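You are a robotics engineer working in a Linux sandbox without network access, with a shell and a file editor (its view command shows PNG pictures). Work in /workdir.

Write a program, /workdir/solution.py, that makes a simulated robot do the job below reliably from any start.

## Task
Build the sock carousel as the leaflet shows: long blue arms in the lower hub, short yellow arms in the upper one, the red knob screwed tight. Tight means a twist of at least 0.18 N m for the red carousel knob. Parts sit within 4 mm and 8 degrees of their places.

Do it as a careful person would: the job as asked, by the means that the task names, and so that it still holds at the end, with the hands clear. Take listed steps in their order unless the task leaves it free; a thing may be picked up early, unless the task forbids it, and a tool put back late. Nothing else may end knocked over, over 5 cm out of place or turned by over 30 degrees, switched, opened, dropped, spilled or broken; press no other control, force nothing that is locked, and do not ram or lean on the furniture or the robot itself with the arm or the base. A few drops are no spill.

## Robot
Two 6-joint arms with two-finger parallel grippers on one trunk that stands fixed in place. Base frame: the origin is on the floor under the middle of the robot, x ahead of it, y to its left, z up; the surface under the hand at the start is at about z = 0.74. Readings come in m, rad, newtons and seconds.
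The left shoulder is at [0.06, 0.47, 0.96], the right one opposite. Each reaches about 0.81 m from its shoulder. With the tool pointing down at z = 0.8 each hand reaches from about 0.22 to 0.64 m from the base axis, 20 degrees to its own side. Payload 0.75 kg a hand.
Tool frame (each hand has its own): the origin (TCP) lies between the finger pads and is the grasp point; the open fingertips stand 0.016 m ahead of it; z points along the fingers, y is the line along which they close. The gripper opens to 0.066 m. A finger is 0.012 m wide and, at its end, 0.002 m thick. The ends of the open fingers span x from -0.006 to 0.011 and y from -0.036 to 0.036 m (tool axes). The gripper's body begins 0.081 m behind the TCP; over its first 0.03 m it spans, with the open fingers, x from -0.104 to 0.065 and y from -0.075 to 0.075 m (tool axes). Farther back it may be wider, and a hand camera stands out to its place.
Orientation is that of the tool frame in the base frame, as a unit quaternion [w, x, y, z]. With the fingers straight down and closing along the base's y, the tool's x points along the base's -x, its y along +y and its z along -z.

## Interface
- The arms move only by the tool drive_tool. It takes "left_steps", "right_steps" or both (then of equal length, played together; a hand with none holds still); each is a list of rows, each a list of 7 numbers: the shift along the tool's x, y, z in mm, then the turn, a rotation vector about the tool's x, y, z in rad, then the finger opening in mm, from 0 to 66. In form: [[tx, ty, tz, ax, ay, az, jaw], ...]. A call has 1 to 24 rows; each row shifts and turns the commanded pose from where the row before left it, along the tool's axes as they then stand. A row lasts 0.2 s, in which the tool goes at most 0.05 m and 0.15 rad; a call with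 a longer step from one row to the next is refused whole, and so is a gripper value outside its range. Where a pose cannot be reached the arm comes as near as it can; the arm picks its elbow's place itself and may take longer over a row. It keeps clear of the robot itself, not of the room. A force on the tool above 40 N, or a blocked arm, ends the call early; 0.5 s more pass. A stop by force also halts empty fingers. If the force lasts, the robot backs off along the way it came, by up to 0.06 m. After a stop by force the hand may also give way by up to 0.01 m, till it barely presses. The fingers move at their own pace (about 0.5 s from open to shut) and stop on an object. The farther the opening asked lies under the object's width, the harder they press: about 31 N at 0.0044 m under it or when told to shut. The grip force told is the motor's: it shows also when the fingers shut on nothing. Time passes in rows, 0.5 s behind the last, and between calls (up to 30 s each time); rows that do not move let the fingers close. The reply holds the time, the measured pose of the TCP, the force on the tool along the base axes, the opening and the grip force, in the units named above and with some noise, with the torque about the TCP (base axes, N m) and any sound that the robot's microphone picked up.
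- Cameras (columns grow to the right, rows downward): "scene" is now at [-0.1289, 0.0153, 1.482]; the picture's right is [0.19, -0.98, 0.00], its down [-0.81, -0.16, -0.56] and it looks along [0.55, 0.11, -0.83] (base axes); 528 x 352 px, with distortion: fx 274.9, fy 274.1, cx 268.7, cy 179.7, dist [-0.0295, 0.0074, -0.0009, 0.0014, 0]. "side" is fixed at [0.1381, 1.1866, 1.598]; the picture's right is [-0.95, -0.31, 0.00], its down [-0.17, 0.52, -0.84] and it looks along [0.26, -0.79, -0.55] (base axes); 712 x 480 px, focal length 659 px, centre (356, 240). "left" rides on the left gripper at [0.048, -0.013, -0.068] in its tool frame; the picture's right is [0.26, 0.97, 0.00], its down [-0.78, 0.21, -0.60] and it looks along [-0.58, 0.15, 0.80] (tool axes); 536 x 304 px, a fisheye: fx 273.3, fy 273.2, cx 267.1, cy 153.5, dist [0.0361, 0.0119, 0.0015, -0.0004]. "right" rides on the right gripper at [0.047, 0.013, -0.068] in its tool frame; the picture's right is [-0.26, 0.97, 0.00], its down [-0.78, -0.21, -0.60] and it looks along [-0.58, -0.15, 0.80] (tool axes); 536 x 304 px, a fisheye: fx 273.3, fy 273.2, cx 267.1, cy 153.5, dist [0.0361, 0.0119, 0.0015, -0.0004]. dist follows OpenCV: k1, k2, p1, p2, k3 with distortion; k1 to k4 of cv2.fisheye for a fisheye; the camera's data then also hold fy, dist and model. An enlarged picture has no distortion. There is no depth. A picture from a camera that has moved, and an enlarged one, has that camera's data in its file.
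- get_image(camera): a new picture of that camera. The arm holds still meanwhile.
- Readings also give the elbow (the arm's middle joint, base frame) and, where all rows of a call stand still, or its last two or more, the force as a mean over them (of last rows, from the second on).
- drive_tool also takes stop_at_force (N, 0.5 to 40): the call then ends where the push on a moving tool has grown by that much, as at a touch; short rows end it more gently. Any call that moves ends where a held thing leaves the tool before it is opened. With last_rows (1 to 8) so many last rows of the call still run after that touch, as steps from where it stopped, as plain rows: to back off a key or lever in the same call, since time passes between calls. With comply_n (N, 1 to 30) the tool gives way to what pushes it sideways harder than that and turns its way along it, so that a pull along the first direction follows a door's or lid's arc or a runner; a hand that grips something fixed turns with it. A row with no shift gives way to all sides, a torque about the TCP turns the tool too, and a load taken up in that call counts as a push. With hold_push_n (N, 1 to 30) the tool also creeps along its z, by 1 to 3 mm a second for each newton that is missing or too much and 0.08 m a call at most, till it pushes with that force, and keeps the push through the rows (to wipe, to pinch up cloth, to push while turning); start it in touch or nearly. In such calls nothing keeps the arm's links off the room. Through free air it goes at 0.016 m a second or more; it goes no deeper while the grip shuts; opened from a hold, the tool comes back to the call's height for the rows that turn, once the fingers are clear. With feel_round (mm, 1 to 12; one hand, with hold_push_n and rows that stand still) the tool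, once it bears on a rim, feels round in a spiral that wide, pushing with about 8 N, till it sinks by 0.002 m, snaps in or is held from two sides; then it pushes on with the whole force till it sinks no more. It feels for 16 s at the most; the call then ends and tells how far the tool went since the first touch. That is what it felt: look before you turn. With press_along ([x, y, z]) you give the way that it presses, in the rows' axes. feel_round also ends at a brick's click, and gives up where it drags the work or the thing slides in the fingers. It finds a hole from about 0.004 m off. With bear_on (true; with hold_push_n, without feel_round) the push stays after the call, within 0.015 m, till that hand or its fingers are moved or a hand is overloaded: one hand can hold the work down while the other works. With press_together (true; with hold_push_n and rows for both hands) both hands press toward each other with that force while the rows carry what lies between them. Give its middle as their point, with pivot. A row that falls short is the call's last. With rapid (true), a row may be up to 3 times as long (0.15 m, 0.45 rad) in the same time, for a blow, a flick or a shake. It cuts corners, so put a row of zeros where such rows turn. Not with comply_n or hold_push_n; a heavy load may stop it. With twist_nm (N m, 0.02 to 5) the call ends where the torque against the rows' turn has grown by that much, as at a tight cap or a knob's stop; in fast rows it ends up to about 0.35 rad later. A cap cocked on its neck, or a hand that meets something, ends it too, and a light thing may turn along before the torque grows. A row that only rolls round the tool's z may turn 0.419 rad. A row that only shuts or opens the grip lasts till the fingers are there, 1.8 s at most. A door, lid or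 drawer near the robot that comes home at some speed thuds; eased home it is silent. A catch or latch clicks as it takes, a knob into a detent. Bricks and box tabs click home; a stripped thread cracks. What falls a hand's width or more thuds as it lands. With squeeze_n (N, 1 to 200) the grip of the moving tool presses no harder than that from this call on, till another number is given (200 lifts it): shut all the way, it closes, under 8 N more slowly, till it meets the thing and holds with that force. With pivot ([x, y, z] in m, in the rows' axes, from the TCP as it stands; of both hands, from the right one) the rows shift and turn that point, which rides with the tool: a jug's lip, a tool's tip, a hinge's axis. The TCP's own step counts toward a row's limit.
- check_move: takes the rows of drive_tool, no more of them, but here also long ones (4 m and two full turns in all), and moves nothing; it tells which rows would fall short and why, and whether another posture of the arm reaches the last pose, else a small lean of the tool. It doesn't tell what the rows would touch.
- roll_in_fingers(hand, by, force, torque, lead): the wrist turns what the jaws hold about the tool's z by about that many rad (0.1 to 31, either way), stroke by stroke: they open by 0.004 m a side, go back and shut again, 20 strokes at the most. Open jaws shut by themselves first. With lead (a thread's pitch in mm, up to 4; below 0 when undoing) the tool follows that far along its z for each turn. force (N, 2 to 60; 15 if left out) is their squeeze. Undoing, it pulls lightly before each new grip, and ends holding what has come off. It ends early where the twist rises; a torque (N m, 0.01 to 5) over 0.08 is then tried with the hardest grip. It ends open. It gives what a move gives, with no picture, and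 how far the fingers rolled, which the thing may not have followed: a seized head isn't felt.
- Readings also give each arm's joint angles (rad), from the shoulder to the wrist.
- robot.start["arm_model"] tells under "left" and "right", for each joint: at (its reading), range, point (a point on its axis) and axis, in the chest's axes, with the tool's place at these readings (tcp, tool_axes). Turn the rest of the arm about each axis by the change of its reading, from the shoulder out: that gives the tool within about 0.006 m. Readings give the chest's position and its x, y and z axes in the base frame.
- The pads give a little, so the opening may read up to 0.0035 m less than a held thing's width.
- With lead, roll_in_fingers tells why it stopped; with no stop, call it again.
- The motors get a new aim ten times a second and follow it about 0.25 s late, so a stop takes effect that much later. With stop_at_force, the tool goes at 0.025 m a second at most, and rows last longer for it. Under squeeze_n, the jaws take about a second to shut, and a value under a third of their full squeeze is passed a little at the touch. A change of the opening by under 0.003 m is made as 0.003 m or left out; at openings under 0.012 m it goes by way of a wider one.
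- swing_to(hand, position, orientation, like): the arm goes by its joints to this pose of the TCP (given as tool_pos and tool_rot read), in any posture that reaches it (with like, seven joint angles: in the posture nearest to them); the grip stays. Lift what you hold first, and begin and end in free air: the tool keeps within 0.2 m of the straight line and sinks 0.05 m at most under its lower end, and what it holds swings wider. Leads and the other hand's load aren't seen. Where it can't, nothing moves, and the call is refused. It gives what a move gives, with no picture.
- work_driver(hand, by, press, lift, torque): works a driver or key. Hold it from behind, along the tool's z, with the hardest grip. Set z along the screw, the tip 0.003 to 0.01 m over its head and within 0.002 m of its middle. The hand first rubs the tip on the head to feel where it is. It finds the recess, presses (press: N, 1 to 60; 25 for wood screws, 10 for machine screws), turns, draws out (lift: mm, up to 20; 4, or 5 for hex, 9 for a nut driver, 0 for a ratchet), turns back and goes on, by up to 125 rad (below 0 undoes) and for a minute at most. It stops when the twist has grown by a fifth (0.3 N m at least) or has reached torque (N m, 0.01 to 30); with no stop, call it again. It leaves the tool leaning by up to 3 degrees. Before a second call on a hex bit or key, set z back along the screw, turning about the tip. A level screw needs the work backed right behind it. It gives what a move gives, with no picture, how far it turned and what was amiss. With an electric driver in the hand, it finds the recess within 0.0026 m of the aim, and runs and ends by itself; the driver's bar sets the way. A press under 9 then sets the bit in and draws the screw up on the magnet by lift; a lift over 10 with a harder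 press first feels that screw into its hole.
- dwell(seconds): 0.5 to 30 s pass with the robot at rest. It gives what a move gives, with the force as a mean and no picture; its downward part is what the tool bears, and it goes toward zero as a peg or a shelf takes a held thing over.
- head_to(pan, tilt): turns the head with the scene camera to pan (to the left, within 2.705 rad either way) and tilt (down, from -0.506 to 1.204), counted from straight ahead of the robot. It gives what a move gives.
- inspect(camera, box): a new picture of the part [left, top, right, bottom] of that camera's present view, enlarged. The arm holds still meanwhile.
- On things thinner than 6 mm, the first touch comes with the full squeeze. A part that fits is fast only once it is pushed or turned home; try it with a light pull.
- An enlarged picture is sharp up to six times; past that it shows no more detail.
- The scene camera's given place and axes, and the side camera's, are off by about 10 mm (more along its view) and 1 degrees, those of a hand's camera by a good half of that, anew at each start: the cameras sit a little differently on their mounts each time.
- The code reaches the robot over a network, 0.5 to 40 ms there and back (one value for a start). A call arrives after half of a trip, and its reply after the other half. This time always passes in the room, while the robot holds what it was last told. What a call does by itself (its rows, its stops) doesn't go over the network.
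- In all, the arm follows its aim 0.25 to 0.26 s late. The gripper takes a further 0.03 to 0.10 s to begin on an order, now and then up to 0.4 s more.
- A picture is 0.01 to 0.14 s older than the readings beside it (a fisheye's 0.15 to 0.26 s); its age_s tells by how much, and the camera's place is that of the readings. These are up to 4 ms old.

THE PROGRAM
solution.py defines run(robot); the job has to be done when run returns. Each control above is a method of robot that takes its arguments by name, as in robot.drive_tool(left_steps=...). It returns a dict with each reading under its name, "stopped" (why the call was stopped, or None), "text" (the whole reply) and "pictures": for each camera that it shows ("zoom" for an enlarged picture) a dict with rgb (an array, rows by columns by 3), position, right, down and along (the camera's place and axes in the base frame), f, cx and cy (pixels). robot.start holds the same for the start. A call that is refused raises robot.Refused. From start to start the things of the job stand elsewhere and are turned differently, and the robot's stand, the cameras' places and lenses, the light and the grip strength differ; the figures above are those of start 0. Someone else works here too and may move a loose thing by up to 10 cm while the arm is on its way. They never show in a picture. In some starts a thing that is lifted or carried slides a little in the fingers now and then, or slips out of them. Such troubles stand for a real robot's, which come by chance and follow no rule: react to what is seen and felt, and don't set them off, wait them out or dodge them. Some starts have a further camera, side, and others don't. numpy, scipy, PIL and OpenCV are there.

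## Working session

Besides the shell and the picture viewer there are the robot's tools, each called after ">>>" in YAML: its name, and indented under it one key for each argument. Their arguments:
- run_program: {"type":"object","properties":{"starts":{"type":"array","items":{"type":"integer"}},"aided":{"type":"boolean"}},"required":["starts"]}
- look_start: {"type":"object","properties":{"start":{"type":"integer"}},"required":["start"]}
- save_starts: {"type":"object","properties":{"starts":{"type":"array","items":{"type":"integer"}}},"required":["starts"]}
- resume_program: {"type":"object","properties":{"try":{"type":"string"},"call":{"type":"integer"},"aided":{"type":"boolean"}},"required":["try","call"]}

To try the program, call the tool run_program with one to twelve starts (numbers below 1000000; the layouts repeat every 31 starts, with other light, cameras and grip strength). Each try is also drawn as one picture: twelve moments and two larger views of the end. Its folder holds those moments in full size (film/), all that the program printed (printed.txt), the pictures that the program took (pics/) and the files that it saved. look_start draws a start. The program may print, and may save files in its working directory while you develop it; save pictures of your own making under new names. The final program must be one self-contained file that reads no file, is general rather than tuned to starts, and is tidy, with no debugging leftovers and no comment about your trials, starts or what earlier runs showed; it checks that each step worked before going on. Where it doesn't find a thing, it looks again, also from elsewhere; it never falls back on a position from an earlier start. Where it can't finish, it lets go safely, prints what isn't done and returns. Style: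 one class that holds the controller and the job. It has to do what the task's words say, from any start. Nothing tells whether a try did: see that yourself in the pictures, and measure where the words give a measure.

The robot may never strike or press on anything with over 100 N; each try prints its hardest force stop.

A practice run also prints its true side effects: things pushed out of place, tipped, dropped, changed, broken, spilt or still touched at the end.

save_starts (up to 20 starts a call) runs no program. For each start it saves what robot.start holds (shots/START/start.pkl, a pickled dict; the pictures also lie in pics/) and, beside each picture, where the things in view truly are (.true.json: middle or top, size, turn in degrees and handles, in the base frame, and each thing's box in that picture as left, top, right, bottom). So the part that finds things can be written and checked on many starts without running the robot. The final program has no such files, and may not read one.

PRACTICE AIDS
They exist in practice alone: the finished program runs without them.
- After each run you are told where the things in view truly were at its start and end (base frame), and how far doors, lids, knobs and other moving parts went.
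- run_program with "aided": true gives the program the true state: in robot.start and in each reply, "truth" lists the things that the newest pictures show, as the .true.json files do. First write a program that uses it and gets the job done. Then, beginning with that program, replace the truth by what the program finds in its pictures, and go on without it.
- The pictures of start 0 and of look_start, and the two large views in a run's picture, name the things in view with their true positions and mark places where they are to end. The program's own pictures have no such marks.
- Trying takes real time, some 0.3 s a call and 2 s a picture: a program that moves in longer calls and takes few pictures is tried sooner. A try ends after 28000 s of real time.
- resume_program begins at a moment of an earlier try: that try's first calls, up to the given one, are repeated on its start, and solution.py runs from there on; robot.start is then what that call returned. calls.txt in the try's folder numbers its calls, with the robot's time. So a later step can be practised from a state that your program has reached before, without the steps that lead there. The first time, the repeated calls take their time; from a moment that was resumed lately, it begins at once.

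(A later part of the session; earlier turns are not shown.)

>>> run_program:
  starts: [89,90,91,92,113,118,80,84,86]

```text
start 89: the program ran to its end; ended at 2031 s after 1567 calls; force stops 1, the hardest at 40 N; side effects: none; picture: runs/030_start89/film.png
truly, at the start (base frame, m): carousel foot middle [0.564, 0.076, 0.859], turned -88.0 degrees; blue hub middle [0.574, 0.521, 0.757], turned 82.0 degrees; long blue peg arm middle [0.474, 0.529, 0.762], turned -72.0 degrees; long blue peg arm middle [0.403, 0.24, 0.756], turned -121.0 degrees; long blue peg arm middle [0.741, 0.477, 0.744], turned 104.0 degrees; long blue peg arm middle [0.631, 0.339, 0.768], turned -3.0 degrees; long blue peg arm middle [0.629, 0.299, 0.768], turned -3.0 degrees; yellow hub middle [0.485, -0.235, 0.76], turned -90.0 degrees; short yellow peg arm middle [0.615, -0.11, 0.752], turned -101.0 degrees; short yellow peg arm middle [0.601, -0.195, 0.768], turned 0.0 degrees; short yellow peg arm middle [0.601, -0.235, 0.768], turned 0.0 degrees; short yellow peg arm middle [0.425, -0.343, 0.756], turned -84.0 degrees; short yellow peg arm middle [0.601, -0.315, 0.768], turned 0.0 degrees; white carousel post middle [0.476, 0.389, 0.785], turned -42.0 degrees; white flanged spool middle [0.402, -0.207, 0.768], turned -162.0 degrees; teal hub cover middle [0.485, -0.324, 0.761], turned -90.0 degrees
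truly, at the end (base frame, m): carousel foot middle [0.446, 0.123, 0.859], turned -92.0 degrees; blue hub middle [0.446, 0.123, 0.847], turned -113.0 degrees; long blue peg arm middle [0.512, 0.162, 0.851], turned 31.0 degrees; long blue peg arm middle [0.428, 0.198, 0.85], turned 103.0 degrees; long blue peg arm middle [0.416, 0.052, 0.853], turned -113.0 degrees; long blue peg arm middle [0.504, 0.073, 0.853], turned -41.0 degrees; long blue peg arm middle [0.37, 0.13, 0.852], turned 175.0 degrees; yellow hub middle [0.446, 0.123, 0.927], turned 33.0 degrees; short yellow peg arm middle [0.496, 0.156, 0.932], turned 33.0 degrees; short yellow peg arm middle [0.424, 0.067, 0.933], turned -111.0 degrees; short yellow peg arm middle [0.387, 0.126, 0.932], turned 177.0 degrees; short yellow peg arm middle [0.492, 0.085, 0.933], turned -39.0 degrees; short yellow peg arm middle [0.431, 0.18, 0.932], turned 105.0 degrees; white carousel post middle [0.446, 0.123, 0.798], turned -67.0 degrees; white flanged spool middle [0.446, 0.123, 0.887], turned -85.0 degrees; teal hub cover middle [0.446, 0.122, 0.952], turned -69.0 degrees

start 90: the program ran to its end; ended at 1746 s after 1349 calls; force stops 0; side effects: none; picture: runs/030_start90/film.png
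truly, at the start (base frame, m): carousel foot middle [0.58, 0.114, 0.859], turned 165.0 degrees; blue hub middle [0.394, 0.321, 0.752], turned -126.0 degrees; long blue peg arm middle [0.584, 0.518, 0.756], turned 11.0 degrees; long blue peg arm middle [0.488, 0.445, 0.764], turned 35.0 degrees; long blue peg arm middle [0.618, 0.375, 0.768], turned 0.0 degrees; long blue peg arm middle [0.618, 0.335, 0.768], turned 0.0 degrees; long blue peg arm middle [0.528, 0.323, 0.764], turned 91.0 degrees; yellow hub middle [0.433, -0.237, 0.76], turned 46.0 degrees; short yellow peg arm middle [0.65, -0.123, 0.752], turned -179.0 degrees; short yellow peg arm middle [0.601, -0.195, 0.768], turned 0.0 degrees; short yellow peg arm middle [0.601, -0.235, 0.768], turned 0.0 degrees; short yellow peg arm middle [0.601, -0.275, 0.768], turned 0.0 degrees; short yellow peg arm middle [0.601, -0.315, 0.768], turned 0.0 degrees; white carousel post middle [0.391, 0.422, 0.777], turned 99.0 degrees; white flanged spool middle [0.404, -0.117, 0.768], turned -148.0 degrees; teal hub cover middle [0.485, -0.324, 0.761], turned -90.0 degrees
truly, at the end (base frame, m): carousel foot middle [0.441, 0.111, 0.859], turned 157.0 degrees; blue hub middle [0.441, 0.111, 0.847], turned 169.0 degrees; long blue peg arm middle [0.404, 0.044, 0.852], turned -119.0 degrees; long blue peg arm middle [0.366, 0.127, 0.853], turned 169.0 degrees; long blue peg arm middle [0.493, 0.055, 0.85], turned -47.0 degrees; long blue peg arm middle [0.511, 0.144, 0.851], turned 25.0 degrees; long blue peg arm middle [0.432, 0.188, 0.853], turned 97.0 degrees; yellow hub middle [0.442, 0.112, 0.927], turned 96.0 degrees; short yellow peg arm middle [0.496, 0.136, 0.932], turned 24.0 degrees; short yellow peg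 arm middle [0.412, 0.06, 0.932], turned -120.0 degrees; short yellow peg arm middle [0.481, 0.067, 0.932], turned -48.0 degrees; short yellow peg arm middle [0.435, 0.171, 0.933], turned 96.0 degrees; short yellow peg arm middle [0.383, 0.124, 0.933], turned 168.0 degrees; white carousel post middle [0.441, 0.111, 0.798], turned 131.0 degrees; white flanged spool middle [0.441, 0.112, 0.887], turned -138.0 degrees; teal hub cover middle [0.441, 0.112, 0.952], turned -27.0 degrees

start 91: the program ran to its end; ended at 2046 s after 1544 calls; force stops 0; side effects: none; picture: runs/030_start91/film.png
truly, at the start (base frame, m): carousel foot middle [0.553, 0.054, 0.859], turned 61.0 degrees; blue hub middle [0.634, 0.52, 0.757], turned 170.0 degrees; long blue peg arm middle [0.505, 0.531, 0.744], turned 3.0 degrees; long blue peg arm middle [0.618, 0.415, 0.768], turned 0.0 degrees; long blue peg arm middle [0.405, 0.258, 0.756], turned -107.0 degrees; long blue peg arm middle [0.618, 0.335, 0.768], turned 0.0 degrees; long blue peg arm middle [0.595, 0.257, 0.765], turned -58.0 degrees; yellow hub middle [0.485, -0.235, 0.76], turned -90.0 degrees; short yellow peg arm middle [0.601, -0.155, 0.768], turned 0.0 degrees; short yellow peg arm middle [0.601, -0.195, 0.768], turned 0.0 degrees; short yellow peg arm middle [0.601, -0.235, 0.768], turned 0.0 degrees; short yellow peg arm middle [0.601, -0.275, 0.768], turned 0.0 degrees; short yellow peg arm middle [0.601, -0.315, 0.768], turned 0.0 degrees; white carousel post middle [0.488, 0.449, 0.785], turned -55.0 degrees; white flanged spool middle [0.405, -0.224, 0.768], turned -28.0 degrees; teal hub cover middle [0.485, -0.324, 0.761], turned -90.0 degrees
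truly, at the end (base frame, m): carousel foot middle [0.45, 0.13, 0.859], turned 51.0 degrees; blue hub middle [0.451, 0.13, 0.848], turned 20.0 degrees; long blue peg arm middle [0.408, 0.066, 0.851], turned -124.0 degrees; long blue peg arm middle [0.497, 0.069, 0.851], turned -52.0 degrees; long blue peg arm middle [0.523, 0.155, 0.853], turned 20.0 degrees; long blue peg arm middle [0.377, 0.151, 0.851], turned 164.0 degrees; long blue peg arm middle [0.448, 0.206, 0.853], turned 92.0 degrees; yellow hub middle [0.451, 0.129, 0.928], turned -127.0 degrees; short yellow peg arm middle [0.508, 0.147, 0.933], turned 17.0 degrees; short yellow peg arm middle [0.394, 0.149, 0.932], turned 161.0 degrees; short yellow peg arm middle [0.451, 0.189, 0.933], turned 89.0 degrees; short yellow peg arm middle [0.485, 0.08, 0.932], turned -55.0 degrees; short yellow peg arm middle [0.415, 0.082, 0.932], turned -127.0 degrees; white carousel post middle [0.451, 0.13, 0.798], turned -124.0 degrees; white flanged spool middle [0.451, 0.129, 0.888], turned 13.0 degrees; teal hub cover middle [0.451, 0.129, 0.952], turned -83.0 degrees

start 92: the program ran to its end; ended at 1850 s after 1430 calls; force stops 0; side effects: none; picture: runs/030_start92/film.png
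truly, at the start (base frame, m): carousel foot middle [0.53, 0.076, 0.859], turned 50.0 degrees; blue hub middle [0.495, 0.429, 0.76], turned -173.0 degrees; long blue peg arm middle [0.403, 0.374, 0.759], turned 123.0 degrees; long blue peg arm middle [0.689, 0.49, 0.763], turned -4.0 degrees; long blue peg arm middle [0.618, 0.375, 0.768], turned 0.0 degrees; long blue peg arm middle [0.618, 0.335, 0.768], turned 0.0 degrees; long blue peg arm middle [0.618, 0.295, 0.768], turned 0.0 degrees; yellow hub middle [0.483, -0.24, 0.76], turned -90.0 degrees; short yellow peg arm middle [0.599, -0.16, 0.768], turned 0.0 degrees; short yellow peg arm middle [0.599, -0.2, 0.768], turned 0.0 degrees; short yellow peg arm middle [0.574, -0.342, 0.767], turned -161.0 degrees; short yellow peg arm middle [0.599, -0.28, 0.768], turned 0.0 degrees; short yellow peg arm middle [0.437, -0.299, 0.752], turned 92.0 degrees; white carousel post middle [0.392, 0.264, 0.777], turned -153.0 degrees; white flanged spool middle [0.44, -0.143, 0.776], turned 91.0 degrees; teal hub cover middle [0.483, -0.329, 0.761], turned -90.0 degrees
truly, at the end (base frame, m): carousel foot middle [0.448, 0.111, 0.859], turned 48.0 degrees; blue hub middle [0.448, 0.111, 0.847], turned 59.0 degrees; long blue peg arm middle [0.487, 0.177, 0.853], turned 59.0 degrees; long blue peg arm middle [0.455, 0.034, 0.851], turned -85.0 degrees; long blue peg arm middle [0.377, 0.081, 0.85], turned -157.0 degrees; long blue peg arm middle [0.398, 0.169, 0.852], turned 131.0 degrees; long blue peg arm middle [0.523, 0.093, 0.853], turned -13.0 degrees; yellow hub middle [0.449, 0.111, 0.927], turned -86.0 degrees; short yellow peg arm middle [0.48, 0.162, 0.933], turned 58.0 degrees; short yellow peg arm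 middle [0.41, 0.157, 0.932], turned 130.0 degrees; short yellow peg arm middle [0.452, 0.052, 0.932], turned -86.0 degrees; short yellow peg arm middle [0.393, 0.089, 0.932], turned -158.0 degrees; short yellow peg arm middle [0.507, 0.097, 0.933], turned -14.0 degrees; white carousel post middle [0.448, 0.111, 0.798], turned -152.0 degrees; white flanged spool middle [0.449, 0.111, 0.887], turned 94.0 degrees; teal hub cover middle [0.449, 0.111, 0.952], turned -27.0 degrees

start 113: the program ran to its end; ended at 1840 s after 1396 calls; force stops 0; side effects: none; picture: runs/030_start113/film.png
truly, at the start (base frame, m): carousel foot middle [0.537, 0.056, 0.859], turned -129.0 degrees; blue hub middle [0.485, 0.442, 0.76], turned -90.0 degrees; long blue peg arm middle [0.41, 0.424, 0.744], turned -90.0 degrees; long blue peg arm middle [0.708, 0.482, 0.744], turned 88.0 degrees; long blue peg arm middle [0.618, 0.371, 0.768], turned 0.0 degrees; long blue peg arm middle [0.618, 0.331, 0.768], turned 0.0 degrees; long blue peg arm middle [0.548, 0.239, 0.763], turned -82.0 degrees; yellow hub middle [0.508, -0.204, 0.76], turned -101.0 degrees; short yellow peg arm middle [0.419, -0.113, 0.756], turned 124.0 degrees; short yellow peg arm middle [0.619, -0.199, 0.768], turned -3.0 degrees; short yellow peg arm middle [0.617, -0.239, 0.768], turned -3.0 degrees; short yellow peg arm middle [0.615, -0.279, 0.768], turned -3.0 degrees; short yellow peg arm middle [0.613, -0.319, 0.768], turned -3.0 degrees; white carousel post middle [0.513, 0.524, 0.777], turned -178.0 degrees; white flanged spool middle [0.412, -0.231, 0.768], turned 169.0 degrees; teal hub cover middle [0.463, -0.31, 0.761], turned 115.0 degrees
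truly, at the end (base frame, m): carousel foot middle [0.444, 0.112, 0.859], turned -132.0 degrees; blue hub middle [0.444, 0.112, 0.848], turned 166.0 degrees; long blue peg arm middle [0.37, 0.13, 0.852], turned 166.0 degrees; long blue peg arm middle [0.404, 0.046, 0.853], turned -122.0 degrees; long blue peg arm middle [0.438, 0.188, 0.851], turned 94.0 degrees; long blue peg arm middle [0.494, 0.053, 0.852], turned -50.0 degrees; long blue peg arm middle [0.515, 0.141, 0.851], turned 22.0 degrees; yellow hub middle [0.443, 0.112, 0.927], turned 24.0 degrees; short yellow peg arm middle [0.484, 0.068, 0.933], turned -48.0 degrees; short yellow peg arm middle [0.385, 0.124, 0.933], turned 168.0 degrees; short yellow peg arm middle [0.414, 0.06, 0.933], turned -120.0 degrees; short yellow peg arm middle [0.498, 0.137, 0.932], turned 24.0 degrees; short yellow peg arm middle [0.437, 0.171, 0.932], turned 96.0 degrees; white carousel post middle [0.444, 0.112, 0.798], turned 149.0 degrees; white flanged spool middle [0.444, 0.111, 0.888], turned -158.0 degrees; teal hub cover middle [0.444, 0.112, 0.952], turned 154.0 degrees

start 118: the program ran to its end; ended at 2073 s after 1635 calls; force stops 0; side effects: none; picture: runs/030_start118/film.png
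truly, at the start (base frame, m): carousel foot middle [0.549, 0.065, 0.859], turned 5.0 degrees; blue hub middle [0.493, 0.432, 0.76], turned -89.0 degrees; long blue peg arm middle [0.599, 0.512, 0.759], turned -136.0 degrees; long blue peg arm middle [0.626, 0.404, 0.768], turned 1.0 degrees; long blue peg arm middle [0.406, 0.374, 0.744], turned 80.0 degrees; long blue peg arm middle [0.627, 0.324, 0.768], turned 1.0 degrees; long blue peg arm middle [0.536, 0.31, 0.764], turned 94.0 degrees; yellow hub middle [0.426, -0.223, 0.759], turned 14.0 degrees; short yellow peg arm middle [0.643, -0.092, 0.749], turned -163.0 degrees; short yellow peg arm middle [0.601, -0.195, 0.768], turned 0.0 degrees; short yellow peg arm middle [0.601, -0.235, 0.768], turned 0.0 degrees; short yellow peg arm middle [0.513, -0.184, 0.752], turned -108.0 degrees; short yellow peg arm middle [0.549, -0.345, 0.752], turned 85.0 degrees; white carousel post middle [0.412, 0.237, 0.777], turned -118.0 degrees; white flanged spool middle [0.41, -0.117, 0.768], turned 148.0 degrees; teal hub cover middle [0.419, -0.312, 0.753], turned 163.0 degrees
truly, at the end (base frame, m): carousel foot middle [0.444, 0.116, 0.859], turned 4.0 degrees; blue hub middle [0.444, 0.116, 0.847], turned 66.0 degrees; long blue peg arm middle [0.386, 0.168, 0.85], turned 138.0 degrees; long blue peg arm middle [0.475, 0.186, 0.852], turned 66.0 degrees; long blue peg arm middle [0.377, 0.078, 0.85], turned -150.0 degrees; long blue peg arm middle [0.459, 0.041, 0.852], turned -78.0 degrees; long blue peg arm middle [0.52, 0.109, 0.853], turned -6.0 degrees; yellow hub middle [0.444, 0.116, 0.927], turned -79.0 degrees; short yellow peg arm middle [0.503, 0.109, 0.933], turned -7.0 degrees; short yellow peg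 arm middle [0.391, 0.087, 0.931], turned -151.0 degrees; short yellow peg arm middle [0.455, 0.058, 0.932], turned -79.0 degrees; short yellow peg arm middle [0.4, 0.157, 0.931], turned 137.0 degrees; short yellow peg arm middle [0.468, 0.171, 0.933], turned 65.0 degrees; white carousel post middle [0.444, 0.116, 0.798], turned 174.0 degrees; white flanged spool middle [0.444, 0.116, 0.887], turned 161.0 degrees; teal hub cover middle [0.444, 0.116, 0.952], turned -137.0 degrees

start 80: the program ran to its end; ended at 1944 s after 1516 calls; force stops 0; side effects: none; picture: runs/030_start80/film.png
truly, at the start (base frame, m): carousel foot middle [0.569, 0.043, 0.859], turned -101.0 degrees; blue hub middle [0.434, 0.37, 0.76], turned 6.0 degrees; long blue peg arm middle [0.601, 0.454, 0.767], turned -24.0 degrees; long blue peg arm middle [0.606, 0.394, 0.768], turned 9.0 degrees; long blue peg arm middle [0.613, 0.354, 0.768], turned 9.0 degrees; long blue peg arm middle [0.619, 0.315, 0.768], turned 9.0 degrees; long blue peg arm middle [0.625, 0.275, 0.768], turned 9.0 degrees; yellow hub middle [0.485, -0.235, 0.76], turned -90.0 degrees; short yellow peg arm middle [0.403, -0.316, 0.756], turned -81.0 degrees; short yellow peg arm middle [0.601, -0.195, 0.768], turned 0.0 degrees; short yellow peg arm middle [0.601, -0.235, 0.768], turned 0.0 degrees; short yellow peg arm middle [0.601, -0.275, 0.768], turned 0.0 degrees; short yellow peg arm middle [0.601, -0.315, 0.768], turned 0.0 degrees; white carousel post middle [0.451, 0.506, 0.751], turned 9.0 degrees; white flanged spool middle [0.492, -0.115, 0.776], turned -96.0 degrees; teal hub cover middle [0.485, -0.324, 0.761], turned -90.0 degrees
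truly, at the end (base frame, m): carousel foot middle [0.441, 0.116, 0.859], turned -108.0 degrees; blue hub middle [0.441, 0.117, 0.847], turned -85.0 degrees; long blue peg arm middle [0.391, 0.175, 0.851], turned 131.0 degrees; long blue peg arm middle [0.447, 0.04, 0.853], turned -85.0 degrees; long blue peg arm middle [0.516, 0.099, 0.851], turned -13.0 degrees; long blue peg arm middle [0.481, 0.182, 0.85], turned 59.0 degrees; long blue peg arm middle [0.37, 0.087, 0.853], turned -157.0 degrees; yellow hub middle [0.44, 0.116, 0.927], turned 57.0 degrees; short yellow peg arm middle [0.498, 0.101, 0.932], turned -15.0 degrees; short yellow peg arm middle [0.384, 0.095, 0.933], turned -159.0 degrees; short yellow peg arm middle [0.444, 0.057, 0.933], turned -87.0 degrees; short yellow peg arm middle [0.403, 0.163, 0.932], turned 129.0 degrees; short yellow peg arm middle [0.473, 0.166, 0.932], turned 57.0 degrees; white carousel post middle [0.441, 0.116, 0.798], turned -66.0 degrees; white flanged spool middle [0.441, 0.116, 0.887], turned -35.0 degrees; teal hub cover middle [0.44, 0.116, 0.952], turned -113.0 degrees

start 84: the program ran to its end; ended at 2198 s after 1638 calls; force stops 0; side effects: none; picture: runs/030_start84/film.png
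truly, at the start (base frame, m): carousel foot middle [0.561, -0.075, 0.859], turned 110.0 degrees; blue hub middle [0.626, 0.415, 0.752], turned -92.0 degrees; long blue peg arm middle [0.611, 0.336, 0.768], turned -5.0 degrees; long blue peg arm middle [0.483, 0.421, 0.744], turned 161.0 degrees; long blue peg arm middle [0.41, 0.294, 0.756], turned -92.0 degrees; long blue peg arm middle [0.601, 0.217, 0.768], turned -5.0 degrees; long blue peg arm middle [0.462, 0.152, 0.764], turned 2.0 degrees; yellow hub middle [0.437, -0.337, 0.76], turned -67.0 degrees; short yellow peg arm middle [0.518, -0.26, 0.752], turned 46.0 degrees; short yellow peg arm middle [0.601, -0.295, 0.768], turned 0.0 degrees; short yellow peg arm middle [0.601, -0.335, 0.768], turned 0.0 degrees; short yellow peg arm middle [0.601, -0.375, 0.768], turned 0.0 degrees; short yellow peg arm middle [0.61, -0.452, 0.764], turned -99.0 degrees; white carousel post middle [0.564, 0.38, 0.785], turned 176.0 degrees; white flanged spool middle [0.39, -0.232, 0.768], turned 132.0 degrees; teal hub cover middle [0.506, -0.436, 0.761], turned -172.0 degrees
truly, at the end (base frame, m): carousel foot middle [0.443, -0.102, 0.859], turned 99.0 degrees; blue hub middle [0.443, -0.102, 0.848], turned -62.0 degrees; long blue peg arm middle [0.389, -0.157, 0.851], turned -134.0 degrees; long blue peg arm middle [0.519, -0.09, 0.852], turned 10.0 degrees; long blue peg arm middle [0.454, -0.026, 0.853], turned 82.0 degrees; long blue peg arm middle [0.479, -0.17, 0.851], turned -62.0 degrees; long blue peg arm middle [0.374, -0.068, 0.852], turned 154.0 degrees; yellow hub middle [0.443, -0.101, 0.928], turned -137.0 degrees; short yellow peg arm middle [0.39, -0.073, 0.933], turned 151.0 degrees; short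 yellow peg arm middle [0.454, -0.043, 0.933], turned 79.0 degrees; short yellow peg arm middle [0.502, -0.094, 0.932], turned 7.0 degrees; short yellow peg arm middle [0.399, -0.142, 0.932], turned -137.0 degrees; short yellow peg arm middle [0.468, -0.156, 0.932], turned -65.0 degrees; white carousel post middle [0.443, -0.102, 0.798], turned 145.0 degrees; white flanged spool middle [0.443, -0.102, 0.888], turned 33.0 degrees; teal hub cover middle [0.443, -0.101, 0.952], turned -46.0 degrees

start 86: the program ran to its end; ended at 2018 s after 1608 calls; force stops 0; side effects: none; picture: runs/030_start86/film.png
truly, at the start (base frame, m): carousel foot middle [0.396, -0.051, 0.859], turned 82.0 degrees; blue hub middle [0.354, 0.229, 0.752], turned 71.0 degrees; long blue peg arm middle [0.381, 0.382, 0.763], turned 173.0 degrees; long blue peg arm middle [0.579, 0.405, 0.767], turned -109.0 degrees; long blue peg arm middle [0.573, 0.312, 0.768], turned -1.0 degrees; long blue peg arm middle [0.573, 0.272, 0.768], turned -1.0 degrees; long blue peg arm middle [0.572, 0.232, 0.768], turned -1.0 degrees; yellow hub middle [0.435, -0.285, 0.76], turned -90.0 degrees; short yellow peg arm middle [0.516, -0.178, 0.752], turned 72.0 degrees; short yellow peg arm middle [0.551, -0.245, 0.768], turned 0.0 degrees; short yellow peg arm middle [0.551, -0.285, 0.768], turned 0.0 degrees; short yellow peg arm middle [0.551, -0.325, 0.768], turned 0.0 degrees; short yellow peg arm middle [0.551, -0.365, 0.768], turned 0.0 degrees; white carousel post middle [0.351, 0.435, 0.777], turned 48.0 degrees; white flanged spool middle [0.383, -0.201, 0.776], turned 130.0 degrees; teal hub cover middle [0.435, -0.374, 0.761], turned -90.0 degrees
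truly, at the end (base frame, m): carousel foot middle [0.39, -0.05, 0.859], turned 72.0 degrees; blue hub middle [0.39, -0.049, 0.847], turned -111.0 degrees; long blue peg arm middle [0.371, 0.025, 0.853], turned 105.0 degrees; long blue peg arm middle [0.455, -0.008, 0.853], turned 33.0 degrees; long blue peg arm middle [0.314, -0.046, 0.851], turned 177.0 degrees; long blue peg arm middle [0.363, -0.121, 0.85], turned -111.0 degrees; long blue peg arm middle [0.45, -0.098, 0.851], turned -39.0 degrees; yellow hub middle [0.391, -0.05, 0.927], turned 176.0 degrees; short yellow peg arm middle [0.376, 0.008, 0.933], turned 104.0 degrees; short yellow peg arm middle [0.331, -0.046, 0.932], turned 176.0 degrees; short yellow peg arm middle [0.441, -0.018, 0.933], turned 32.0 degrees; short yellow peg arm middle [0.436, -0.088, 0.932], turned -40.0 degrees; short yellow peg arm middle [0.368, -0.105, 0.932], turned -112.0 degrees; white carousel post middle [0.39, -0.05, 0.798], turned 101.0 degrees; white flanged spool middle [0.391, -0.05, 0.887], turned 77.0 degrees; teal hub cover middle [0.391, -0.049, 0.952], turned 34.0 degrees
```

```bash
cd /workdir; grep -E "PRINT|FAILED|DONE|NOROOM|STOP|leant|thud|crack" runs/030*/log.txt | sed 's/runs.030_start//; s/.log.txt//' | cut -c1-220
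```

```text
113:STOP drive_tool stopped in row 5 (right hand): the held thing left the tool; the commanded pose is now the measured one
113:PRINT Setback: the yellow hub slipped out of the fingers. ['add_round', 'onto_rod', 'fetch', 'pick_up', 'glide', 'follow', 'drive', 'check', 'miss']
113:STOP drive_tool stopped in row 12 (left hand): the torque grew by the amount asked; the commanded pose is now the measured one
113:DONE
118:NOROOM right
118:NOROOM right
118:PRINT Setback: the blue arm does not go in. ['add_arm', 'insert', 'enter']
118:NOROOM right
118:NOROOM right
118:PRINT Setback: the blue arm does not go in. ['add_arm', 'insert', 'enter']
118:PRINT Setback: the yellow arm cannot be taken. ['add_arm', 'fetch', 'move_aside', 'pick_up']
118:STOP drive_tool stopped in row 14 (left hand): the torque grew by the amount asked; the commanded pose is now the measured one
118:DONE
80:PRINT Setback: the spool is not where it was. ['add_round', 'onto_rod', 'fetch', 'examine_or_miss', 'miss']
80:STOP drive_tool stopped in row 5 (right hand): the held thing left the tool; the commanded pose is now the measured one
80:PRINT Setback: the yellow hub slipped out of the fingers. ['add_round', 'onto_rod', 'fetch', 'pick_up', 'glide', 'follow', 'drive', 'check', 'miss']
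80:PRINT Setback: the cover is no longer in its place. ['add_round', 'onto_rod', 'fetch', 'pick_up', 'take', 'glance']
80:PRINT Setback: the cover is no longer in its place. ['add_round', 'onto_rod', 'fetch', 'pick_up', 'take', 'glance']
80:STOP drive_tool stopped in row 13 (left hand): the torque grew by the amount asked; the commanded pose is now the measured one
80:DONE
84:PRINT Setback: the blue hub is no longer in its place. ['prepare', 'calibrate_all', 'calibrate_on']
84:PRINT Setback: no free slot is within reach. ['add_arm', 'insert']
84:PRINT Setback: the spool is not where it was. ['add_round', 'onto_rod', 'fetch', 'examine_or_miss', 'miss']
84:STOP drive_tool stopped in row 13 (right hand): the torque grew by the amount asked; the commanded pose is now the measured one
84:DONE
86:PRINT Setback: the spool is not where it was. ['add_round', 'onto_rod', 'fetch', 'examine_or_miss', 'miss']
86:PRINT Setback: the knob does not go in. ['set_knob', 'onto_rod', 'enter']
86:STOP drive_tool stopped in row 13 (right hand): the torque grew by the amount asked; the commanded pose is now the measured one
86:STOP drive_tool stopped in row 1 (right hand): the held thing left the tool; the commanded pose is now the measured one
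86:STOP drive_tool stopped in row 1 (right hand): the held thing left the tool; the commanded pose is now the measured one
86:PRINT Setback: the knob was missed. ['tighten_knob', 'grip_knob']
86:DONE
89:STOP drive_tool stopped in row 1 (right hand): the force on the tool passed its limit at 40 N (the readings are from after the stop); the commanded pose is now the measured one
89:PRINT Setback: the yellow arm was missed. ['add_arm', 'fetch', 'pick_up', 'take']
89:PRINT Setback: the yellow arm does not go in. ['add_arm', 'insert', 'enter']
89:STOP drive_tool stopped in row 12 (left hand): the torque grew by the amount asked; the commanded pose is now the measured one
89:DONE
90:STOP drive_tool stopped in row 12 (left hand): the torque grew by the amount asked; the commanded pose is now the measured one
90:DONE
91:NOROOM left
91:STOP drive_tool stopped in row 13 (left hand): the torque grew by the amount asked; the commanded pose is now the measured one
91:DONE
92:STOP drive_tool stopped in row 12 (left hand): the torque grew by the amount asked; the commanded pose is now the measured one
92:DONE
```

```bash
cd /workdir; awk '/STEP 17/,/DONE/' runs/030_start86/log.txt | grep -v -E "refused|find_turn|CHECK" | cut -c1-215 | head -150
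```

```text
STEP 17 setting the knob on the rod
 examine 202 knob 0.87 [470.6 190.2 749. ] hd -2 tilt 1
plan knob [471. 190. 749.] ('left', 'left', (20, 32, 6), (20, 32, 6), 'room 8.0 cost 3', array([ -47.,   56.,   73.,   39.,   59., -112.])) 0.4s
 locate 204 knob 0.89 93 [470.43 187.71 749.01] [-0.11 -2.54  0.04  0.   -0.   -0.08]
  glide left [468. 184. 798.] miss [-0.1  0.8 -0.2] [ 0.  -0.5  0. ] q [ -47.   53.   72.   37.   61. -110.] F [-6.5, 7.3, 2.6] w 49.0
  creep [-0.1  0.8 -5.1] cmd [-2.7  6.5 -7.9] -> [-0.2 -0.4  0.5] F [1.6, -3.6, 2.3] ex 1.2
  creep [-0.2 -0.4 -8.5] cmd [ -1.9  -1.5 -10.7] -> [ 1.  -1.6  0.6] F [1.7, -2.2, 3.3] ex 0.8
  creep [ 1.  -1.6 -0.4] cmd [ 3.2 -4.   3.5] -> [ 0.5 -0.2  1.1] F [-6.9, 8.4, 3.1] ex 1.7
  creep [ 0.5 -0.2 -5.9] cmd [ 2.6  0.  -5.9] -> [-0.3 -0.2 -0.8] F [-6.3, 5.4, 3.8] ex 1.6
  jaw left (0, 200) 28.8 19.5 [ 0.9 -0.7 -0.4]
  glide left [469. 184. 821.] miss [1.1 0.  3.3] [ 0.4 -0.3 -0.4] q [ -47.   51.   72.   36.   63. -108.] F [-0.4, 0.6, -5.1] w 28.8
 grip 205 [ 1.3 -0.4  1.1 -0.2 -1.2  0.1]
enter left knob cost=2.0 q=[-57.  44.  44.  -1.  61.   3.] fall=0 low=[-57.  44.  51.  -1.  54.   4.]
  glide left [ 389.  -49. 1023.] miss [0.  1.8 1.7] [-0.  -0.2  0.1] q [-57.  44.  43.  -1.  61.   3.] F [9.0, -15.1, 3.8] w 28.8
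 observe [206] True 0.98 0.86 [0.9] part [-1.4  0.1 -0.1  0.2  1.1  0. ] work [-6.   1.4  5.7] [ 0. -0.  0.] cam [-8.7 -0.4  3.4] sep 0 tip [ 0.1  5.5 18. ]
  glide left [ 384.  -49. 1024.] miss [-0.4  0.4  1.8] [ 0.2 -0.3  0.1] q [-58.  43.  46.  -1.  60.   3.] F [8.6, -14.8, 3.0] w 28.8
  creep [-0.4  0.2 -7.2] cmd [-0.9 -0.1 -7. ] -> [-0.5  0.1 -0.8] F [8.7, -13.9, 3.8] ex 1.3
 observe [207, 208] True 0.82 0.63 [0.84 0.54] part [-0.9 -0.9 -0.6 -0.2  0.2  0. ] work [-1.9 -5.3  2.7] [ 0. -0.  0.] cam [-10.6  -5.5   5.9] [-5.5 -6.3  3.8] sep 55 tip [-6.2 -1.2 10.1]
  creep [-0.4 -6.3 -4.1] cmd [  0.5  -6.6 -20. ] -> [-1.  -1.7  3. ] F [4.5, -6.7, 3.4] ex 0.4
  creep [-1.  -1.7  1. ] cmd [ 1.4 -5.  -3.8] -> [ 0.2 -0.2  0.5] F [-6.5, 10.4, -2.5] ex 0.9
  creep [ 0.1 -0.1 -6.5] cmd [-1.8  2.9 -5.5] -> [-0.   0.5 -0.5] F [3.4, -5.4, 4.1] ex 0.0
 sink True 6.0 of 6.5 extra calls 0
 observe [209] False 0.97 0.34 [0.55] part [ 0.2  0.2  0.   1.3 -1.3  0. ] work [ 0. -0. -0.] [ 0. -0.  0.] cam [-3.9 -5.5  2. ] sep 0 tip [ 0.5  0.3 -3.5]
  glide left [ 382.  -55. 1032.] miss [-0.  -0.8 -0.1] [ 0.  -0.2 -0.2] q [-58.  42.  45.  -1.  59.   2.] F [-7.8, 12.2, -4.8] w 28.8
 grip 210 [ 2.   0.5  1.3 -0.  -0.8  0. ]
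 observe [211] True 1.00 0.91 [0.94] part [-0.4  1.1  0.4  1.2 -0.4 -0. ] work [ 6.9 -2.9 -2.4] [ 0. -0. -0.] cam [-3.2 -8.9  4. ] sep 0 tip [ 0.5 -5.7 29.6]
  glide left [ 389.  -57. 1024.] miss [ 0.9 -0.5  0.2] [-0.3 -0.1 -0. ] q [-58.  46.  40.  -2.  64.   3.] F [-8.7, 13.3, -5.2] w 28.8
  creep [ 1.  -0.5 -8.8] cmd [  0.6   0.3 -12.5] -> [-0.4  0.7 -0.2] F [1.8, -4.2, 3.8] ex 0.2
 observe [212, 213] False 0.90 0.55 [0.45 0.86] part [-0.8 -0.8 -0.4 -0.7  0.7 -0. ] work [-6.7  2.8  1. ] [ 0. -0. -0.] cam [-2.7 -7.8 -0. ] [-10.1  -5.5   4.8] sep 79 tip [-0.6 -0.1  7.5]
 observe [214] True 0.94 0.90 [0.92] part [-0.1 -0.1  0.3 -0.6  0.6  0. ] work [ 3.6  3.4 -0. ] [ 0. -0. -0.] cam [-1.5 -5.8  3.9] sep 0 tip [ 3.9 -2.   6.6]
  glide left [ 392.  -53. 1023.] miss [0.6 0.3 0.2] [ 0.  -0.  -0.2] q [-57.  45.  42.  -2.  62.   3.] F [7.1, -12.9, 2.5] w 28.8
  creep [ 0.5  0.2 -8.8] cmd [  0.8  -0.4 -10.1] -> [-0.8 -0.3  0.2] F [10.2, -15.1, 3.9] ex 0.0
 observe [215, 216] False 0.97 0.33 [0.37 0.76] part [-0.4 -0.4 -0.3 -0.1  0.1  0. ] work [-11.    4.1   0.9] [ 0. -0.  0.] cam [ 0.4 -4.1  6.1] [-10.5  -2.7   5.7] sep 72 tip [-1.6  0.5 12.6]
  glide left [ 393.  -52. 1028.] miss [0.1 0.4 1. ] [-0.1  0.2 -0.1] q [-57.  45.  42.  -2.  62.   4.] F [-8.7, 13.4, -5.5] w 28.8
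 grip 217 [ 0.6 -0.6 -0.7 -0.  -0.3 -0. ]
 observe [218] True 0.95 0.85 [0.89] part [-0.9  0.5 -0.3  0.3  0.  -0. ] work [-6.8  3.9 -0.9] [ 0. -0. -0.] cam [-6.2 -1.7  2.9] sep 0 tip [ 1.5  8.6 24.6]
  creep [ -8.    3.7 -13.6] cmd [-10.2   5.8   7. ] -> [-0.4 -0.7 -0.4] F [10.1, -15.1, 3.1] ex 0.3
 observe [219, 220] True 0.96 0.67 [0.95 0.59] part [-1.4 -1.4 -0.9 -1.4  1.4  0. ] work [-3.  -3.1  1.4] [ 0.  0. -0.] cam [-9.  -4.7  4.2] [-4.4 -5.1  3.2] sep 37 tip [-6.2  0.1  9.8]
  glide left [ 383.  -54. 1026.] miss [ 0.2 -0.1  1.7] [-0.1 -0.2  0.3] q [-58.  43.  46.  -2.  58.   2.] F [9.0, -12.6, 3.6] w 28.8
  creep [ 0.3 -0.1 -7.3] cmd [ 2.6  1.3 -7.7] -> [ 0.3 -0.1 -1.2] F [8.5, -14.9, 2.7] ex 0.4
 observe [221, 222] False 0.96 0.51 [0.66 0.71] part [-0.1 -0.1  0.   0.2 -0.2 -0. ] work [-0.4 -0.2  1.4] [ 0.  0. -0.] cam [-5.9 -4.5  5.1] [-10.4  -0.2   3.4] sep 54 tip [-1.2 -0.8 13. ]
 observe [223] True 0.94 0.90 [0.91] part [ 0.2  0.2 -0.1  0.6 -0.6  0. ] work [ 6.5  1.2 -1. ] [-0. -0. -0.] cam [-4.4 -3.2  3.6] sep 0 tip [ 1.7 -6.2 15.6]
  glide left [ 390.  -52. 1025.] miss [ 0.7 -0.6  0.1] [ 0.1  0.1 -0.3] q [-57.  43.  44.  -2.  60.   3.] F [-7.9, 11.4, -3.9] w 28.8
  creep [ 0.5 -0.6 -8.9] cmd [ -0.2   0.4 -13.2] -> [-1.2  0.1  0.5] F [2.4, -3.4, 4.7] ex 0.0
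  glide left [ 391.  -52. 1030.] miss [ 1.  -0.2  0.7] [-0.3  0.   0.1] q [-57.  43.  44.  -2.  60.   3.] F [-7.2, 11.4, -4.4] w 28.8
 grip 225 [ 2.   0.6  1.7  0.3 -0.7 -0. ]
PRINT Setback: the knob does not go in. ['set_knob', 'onto_rod', 'enter']
  glide left [ 389.  -53. 1034.] miss [ 0.2 -0.4 -0.2] [-0.  -0.  -0.1] q [-57.  43.  43.  -2.  61.   3.] F [-5.5, 8.3, -5.5] w 28.8
  glide left [445. 378. 788.] miss [1.7 0.  0.4] [ 0.1 -0.  -0.3] q [ -28.   37.  109.   55.   38. -118.] F [0.9, 0.1, 2.9] w 28.8
  creep [ 0.  0. -5.] cmd [ 5.1 -2.4 -2.1] -> [-1.   0.7 -0.3] F [-6.7, 3.1, 2.5] ex 0.9
  creep [-0.5  0.4 -4. ] cmd [ 0.2 -1.1 -3.9] -> [-1.1  0.9  0.1] F [-5.3, 3.3, 3.8] ex 0.8
  creep [-0.5  0.5 -3. ] cmd [-7.3  6.  -6.6] -> [-1.2  0.3 -1.4] F [2.6, -4.1, 10.3] ex 2.1
  creep [-0.6  0.2 -3. ] cmd [-1.  -1.5 -3. ] -> [-0.7  0.2 -3. ] F [1.2, -3.3, 13.2] ex 4.0
 sink False 10.5 of 25.0 extra calls -3
  glide left [424. 357. 819.] miss [ 1.6 -1.   0.7] [ 0.5 -0.4 -0.1] q [ -32.   31.  110.   46.   43. -111.] F [6.3, -4.2, -5.3] w 39.6
PUT knob [447. 378. 750.] tilt 1
 locate 226 foot 0.58 20 [387.62 -58.61 739.66] [-2.2  -4.07 -0.34  0.06 -0.01 -0.  ]
 examine 231 knob 0.95 [445.9 379.7 750.4] hd -3 tilt 1
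plan knob [446. 380. 750.] ('left', 'left', (20, 40, 6), (20, 40, 6), 'room 8.0 cost 4', array([-11.,  34., 128.,  11., -23.,  -5.])) 0.3s
 locate 233 knob 0.89 78 [443.3  379.32 750.38] [-2.62 -0.47  0.02  0.    0.    0.05]
  glide left [438. 381. 798.] miss [ 1.5 -0.2  0.3] [-0.2  0.1 -0.1] q [-11.  29. 130.  13. -19.  -7.] F [3.0, 0.2, 4.1] w 48.6
  creep [ 1.5 -0.2 -4.7] cmd [ 7.8  0.4 -1.7] -> [-1.2  0.2 -1.2] F [-6.3, 0.0, 3.6] ex 0.8
  creep [-1.2  0.2 -2.2] cmd [-6.7 -0.9 -4.5] -> [-0.5  0.5  0.7] F [2.4, 0.0, 5.0] ex 0.1
  creep [-0.5  0.5 -7.3] cmd [-0.   2.3 -7.3] -> [1.3 0.1 0.6] F [0.7, -1.4, 4.1] ex 0.2
  creep [ 1.3  0.1 -7.4] cmd [ 7.1 -1.2 -4.4] -> [-0.6 -1.5 -0.3] F [-4.7, -0.3, 4.7] ex 0.7
  creep [-0.6 -1.5 -1.3] cmd [-0.5 -3.1 -1. ] -> [-0.7 -0.2  0.1] F [-4.4, 0.8, 4.5] ex 1.6
  jaw left (0, 200) 28.8 20.1 [ 0.7 -0.9 -0. ]
  glide left [440. 380. 820.] miss [-0.7 -0.5  0.7] [ 0.2 -0.3  0.4] q [-11.  24. 128.  20. -12. -14.] F [-1.2, 2.2, -7.1] w 28.8
 grip 234 [ 2.1 -1.5 -0.7 -0.6  0.2  0. ]
enter left knob cost=1.0 q=[-57.  38.  56.  -2.  47.   4.] fall=0 low=[-57.  39.  61.  -2.  40.   4.]
  glide left [ 388.  -49. 1028.] miss [ 0.4 -0.1  0.8] [-0.  -0.2  0.1] q [-57.  38.  56.  -2.  47.   4.] F [2.1, -3.1, 4.4] w 28.8
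 observe [235] True 1.00 0.86 [0.91] part [ 0.   1.1 -0.1  0.6 -0.2  0. ] work [-4.2  1.4 -0.1] [ 0. -0.  0.] cam [-7.5 -1.2  3. ] sep 0 tip [ 2.9  2.1 22.6]
  creep [ -3.6   0.6 -11.6] cmd [-4.9  0.1 -5.9] -> [-0.7  0.3 -0.4] F [3.4, -4.7, 3.4] ex 0.4
 observe [236, 237] True 0.99 0.62 [0.63 0.88] part [-0.2  0.  -1.   0.1  0.5  0. ] work [-1.1 -6.4  0.8] [0. 0. 0.] cam [-8.2 -2.7 -0.2] [-8.2 -8.3  4. ] sep 52 tip [-4.   5.3  7.4]
  creep [-0.9 -6.5 -1.4] cmd [ 0.2 -8.4 -1.1] -> [ 0.  -0.3 -2.8] F [-6.0, 11.2, -3.2] ex 0.4
  creep [ 0.  -0.3 -4.8] cmd [ -0.9   1.3 -10.2] -> [-0.9  1.  -0.2] F [1.9, -2.5, 4.2] ex 1.3
  creep [-0.9  1.  -1.2] cmd [-2.4  3.4  9.7] -> [ 1.  -0.8  1.6] F [3.2, -4.2, -0.1] ex 0.0
  creep [ 1.  -0.8  0.8] cmd [ 5.4 -4.2 -7.1] -> [ 0.3 -0.   1.9] F [-6.8, 10.3, -2.5] ex 1.0
  creep [ 0.2 -0.  -3.3] cmd [-1.7  2.9 -4.1] -> [-0.8  1.4 -2.4] F [2.4, -7.0, 9.2] ex 3.6
 sink True 1.7 of 3.3 extra calls 2
 observe [238] True 1.00 0.86 [0.9] part [ 0.  -0.  -0.3  0.2  0.8 -0. ] work [ 0.  0. -0.] [ 0. -0.  0.] cam [-8.2 -8.   3.6] sep 0 tip [-0.2 -0.5 -2.4]
  creep [ 0.  0. -2.] cmd [-0.6 -0.4 -3. ] -> [ 1.1 -0.7  1.2] F [3.2, -6.8, 9.6] ex 3.1
  creep [ 0.6 -0.3 -2. ] cmd [ 1.5  0.2 -5.3] -> [-0.   0.4 -2.1] F [-0.2, -3.5, 12.1] ex 5.4
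 sink True 3.1 of 4.0 extra calls 0
  glide left [ 365.  -27. 1043.] miss [ 1.3  1.  -1.1] [-0.1  0.2 -0.1] q [-58.  32.  62.  -0.  48.   2.] F [7.1, -11.1, 2.0] w 39.6
 height 239 knob 5.9 [1.   0.46] cam [-4.1 -4.8 -0.7]
confirm knob True
STEP 18 lining the arms up
STEP 19 screwing the knob on
 locate 244 knob 0.93 106 [393.85 -51.09 969.51] [ 0.79 12.53 -0.02  0.   -0.   -0.02]
  glide right [394. -51. 997.] miss [0.5 1.1 3.4] [ 0.2  0.7 -0.1] q [  51.   52.   30.    0.   99. -165.] F [-3.7, -3.1, 0.1] w 63.4
 grip 245 [-0.3  0.3 -0.1 -0.3 -0.   0. ]
  creep [-0.4  0.8  7.7] cmd [-1.   3.3  4.8] -> [ 0.8 -0.7 -0.4] F [-5.6, -6.4, -5.2] ex 3.6
  creep [ 0.8 -0.7 -0.4] cmd [ 2.7 -3.9 -0.7] -> [-1.   0.7 -1.1] F [4.9, 7.7, 1.5] ex 0.0
  creep [-1.   0.7 -1.1] cmd [-3.7  2.9 -0.6] -> [ 0.5 -0.7 -1. ] F [6.6, 7.1, 2.1] ex 0.1
  jaw right (0,) 28.8 20.1 [0.2 0.1 0.1]
 roll (330, 4) q6 164.5 [392.  -48.4 995.8] F [8.3, 11.9, 13.9] T [-0.33, 0.04, -0.01] w 28.8
 grip 246 [-2.   0.6  0.3 -0.2  0.  -0. ]
  creep [ 0.4 -0.1  1. ] cmd [ 1.6 -1.   1. ] -> [0.5 0.  0.5] F [-11.7, -14.5, -6.7] ex 0.1
  jaw right (0,) 28.8 20.0 [ 0.1 -0.   0. ]
 roll (330, 4) q6 163.9 [391.7 -47.4 993.7] F [-8.3, -7.9, -0.2] T [0.01, -0.37, 0.05] w 28.8
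 grip 247 [-1.1  1.   0.2 -0.2 -0.   0. ]
  creep [-0.7  0.9  4.5] cmd [-2.4  2.3  4.5] -> [ 0.5  0.2 -0.9] F [-10.9, -14.4, -6.2] ex 0.4
  jaw right (0,) 28.8 19.7 [-0.1 -0.1  0.2]
 roll (330, 4) q6 164.4 [391.7 -47.3 993.7] F [-3.6, -4.8, 3.1] T [-0.28, -0.14, 0.05] w 28.8
 grip 248 [-0.2 -0.   0.  -0.2  0.  -0. ]
  creep [ 1.3 -0.5  4.7] cmd [ 3.3 -0.3  2.5] -> [-0.3 -0.6 -2.6] F [-7.6, -8.8, -6.5] ex 0.5
  creep [-0.3 -0.6 -2.6] cmd [-1.2 -1.8 -0.1] -> [-0.7 -0.1 -2.8] F [6.0, 7.7, 2.6] ex 2.3
  creep [-0.7 -0.1 -2.8] cmd [-3.2  1.6 -0.3] -> [0.3 0.3 1.5] F [11.5, 13.8, 5.4] ex 0.1
  jaw right (0,) 28.8 20.4 [-0.3  0.2  0. ]
 roll (330, 4) q6 164.3 [391.2 -47.4 990.6] F [4.4, 5.0, 6.2] T [-0.26, -0.03, 0.05] w 28.8
 grip 249 [-0.1  0.1 -0.1 -0.2  0.   0. ]
  creep [ 1.8 -0.   2.3] cmd [ 3.  -0.9  2.3] -> [-0.4  0.5 -0.1] F [-11.0, -14.9, -6.4] ex 0.2
  jaw right (0,) 28.8 19.4 [-0.2  0.7  0.4]
 roll (330, 4) q6 164.2 [391.5 -45.1 991.1] F [-1.7, 1.7, 5.2] T [-0.25, -0.04, 0.03] w 28.8
 grip 250 [-1.5  0.9  0.2 -0.1 -0.   0. ]
  creep [-1.3  0.8  0.6] cmd [-2.8  1.9  0.9] -> [-0.3 -0.4  0.2] F [-11.5, -14.4, -6.8] ex 0.7
  jaw right (0,) 28.8 20.1 [ 0.1 -0.2  0.3]
 roll (330, 4) q6 164.4 [391.1 -44.1 989.9] F [-3.8, -4.8, 4.8] T [-0.23, -0.08, 0.02] w 28.8
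 grip 251 [-0.9  0.2 -0.3 -0.1 -0.   0. ]
  creep [ 0.5 -1.2  3.9] cmd [ 1.8 -2.3  4.3] -> [ 0.1 -0.9 -0. ] F [-12.0, -15.0, -6.2] ex 0.8
  creep [ 0.1 -0.9 -0. ] cmd [-1.9 -3.5  5.9] -> [-0.1  1.  -0.4] F [-1.1, 0.2, -0.4] ex 4.3
  creep [-0.1  1.  -0.4] cmd [-0.7  6.  -6.1] -> [ 1.3 -1.  -0.8] F [-6.5, -10.0, -2.1] ex 1.1
  jaw right (0,) 28.8 19.9 [ 1.  -0.8 -0. ]
STOP drive_tool stopped in row 13 (right hand): the torque grew by the amount asked; the commanded pose is now the measured one
TEXT 1521 drive_tool stopped in row 13 (right hand): the torque grew by the amount asked; the commanded pose is now the measured one
 roll (330, 4) q6 58.2 [387.  -40.5 988.9] F [4.1, 5.3, 5.2] T [0.06, 0.11, -0.12] w 28.8
 height 252 knob None [1.   0.28] cam [  2.4 -12.1  -0.8]
 height 253 knob 0.5 [0.78 0.99] cam [ 4.7 -9.7 -0. ]
confirm knob True
STEP 20 tightening the knob
 locate 254 knob 0.07 -105 [390.91 -46.91 964.09] [-4.26 13.44 -0.2   0.   -0.   -0.  ]
  glide right [385. -59. 991.] miss [-0.2 -0.6 -1.1] [-0.2 -0.2  0.1] q [  52.   47.   38.    0.   94. -165.] F [10.5, 15.2, 4.5] w 65.9
 grip 255 [ 0. -0. -0. -0. -0. -0.]
  creep [ 4.1 -4.  -1.3] cmd [ 4.9 -6.9  0.3] -> [ 3.5 -3.6 -1.1] F [2.0, 7.8, 4.1] ex 5.7
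  creep [ 3.5 -3.6 -1.1] cmd [ 2.7 -4.7  3.7] -> [ 3.5 -2.8  0.3] F [3.4, 12.5, 5.3] ex 9.9
  creep [ 3.5 -2.8  0.3] cmd [ 5.5 -0.2 -2.6] -> [ 2.7 -2.   0.3] F [-9.2, -2.6, -3.5] ex 13.3
  jaw right (0,) 25.9 19.7 [0.1 1.8 1.7]
 roll (4, 16) q6 -163.8 [382.6 -54.3 992.5] F [2.5, 15.1, 15.5] T [-0.02, 0.11, 0.14] w 25.2
 roll (4, 16) q6 -159.8 [381.6 -53.7 992.4] F [1.0, 16.4, 16.0] T [-0.13, 0.12, 0.2] w 24.5
 roll (4, 16) q6 -155.3 [381.4 -53.9 991.9] F [-0.3, 13.1, 17.5] T [0.11, 0.06, 0.11] w 22.0
STOP drive_tool stopped in row 1 (right hand): the held thing left the tool; the commanded pose is now the measured one
TEXT 1547 drive_tool stopped in row 1 (right hand): the held thing left the tool; the commanded pose is now the measured one
 roll (4, 16) q6 -154.6 [377.6 -53.3 989.2] F [-6.2, -2.6, -3.2] T [0.09, -0.14, 0.04] w 0.0
 grip 256 [ 0. -0. -0. -0. -0. -0.]
  creep [ 6.2 -4.5  1.3] cmd [ 8.9 -6.6  1.3] -> [ 3.  -2.4  1.4] F [-12.0, -10.2, -5.6] ex 4.4
  creep [ 3.  -2.4  1.4] cmd [ 3.  -2.4  1.4] -> [ 2.6 -2.1  1.4] F [-13.2, -10.0, -4.6] ex 7.6
  creep [ 2.6 -2.1  1.4] cmd [ 2.6 -2.1  1.4] -> [ 2.4 -2.1  1.2] F [-13.7, -9.5, -7.8] ex 10.9
  jaw right (0,) 25.9 19.8 [0.2 2.  2.2]
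 roll (4, 23) q6 -164.0 [381.2 -53.6 991.3] F [1.6, 14.9, 14.1] T [-0.01, 0.17, 0.15] w 25.2
```

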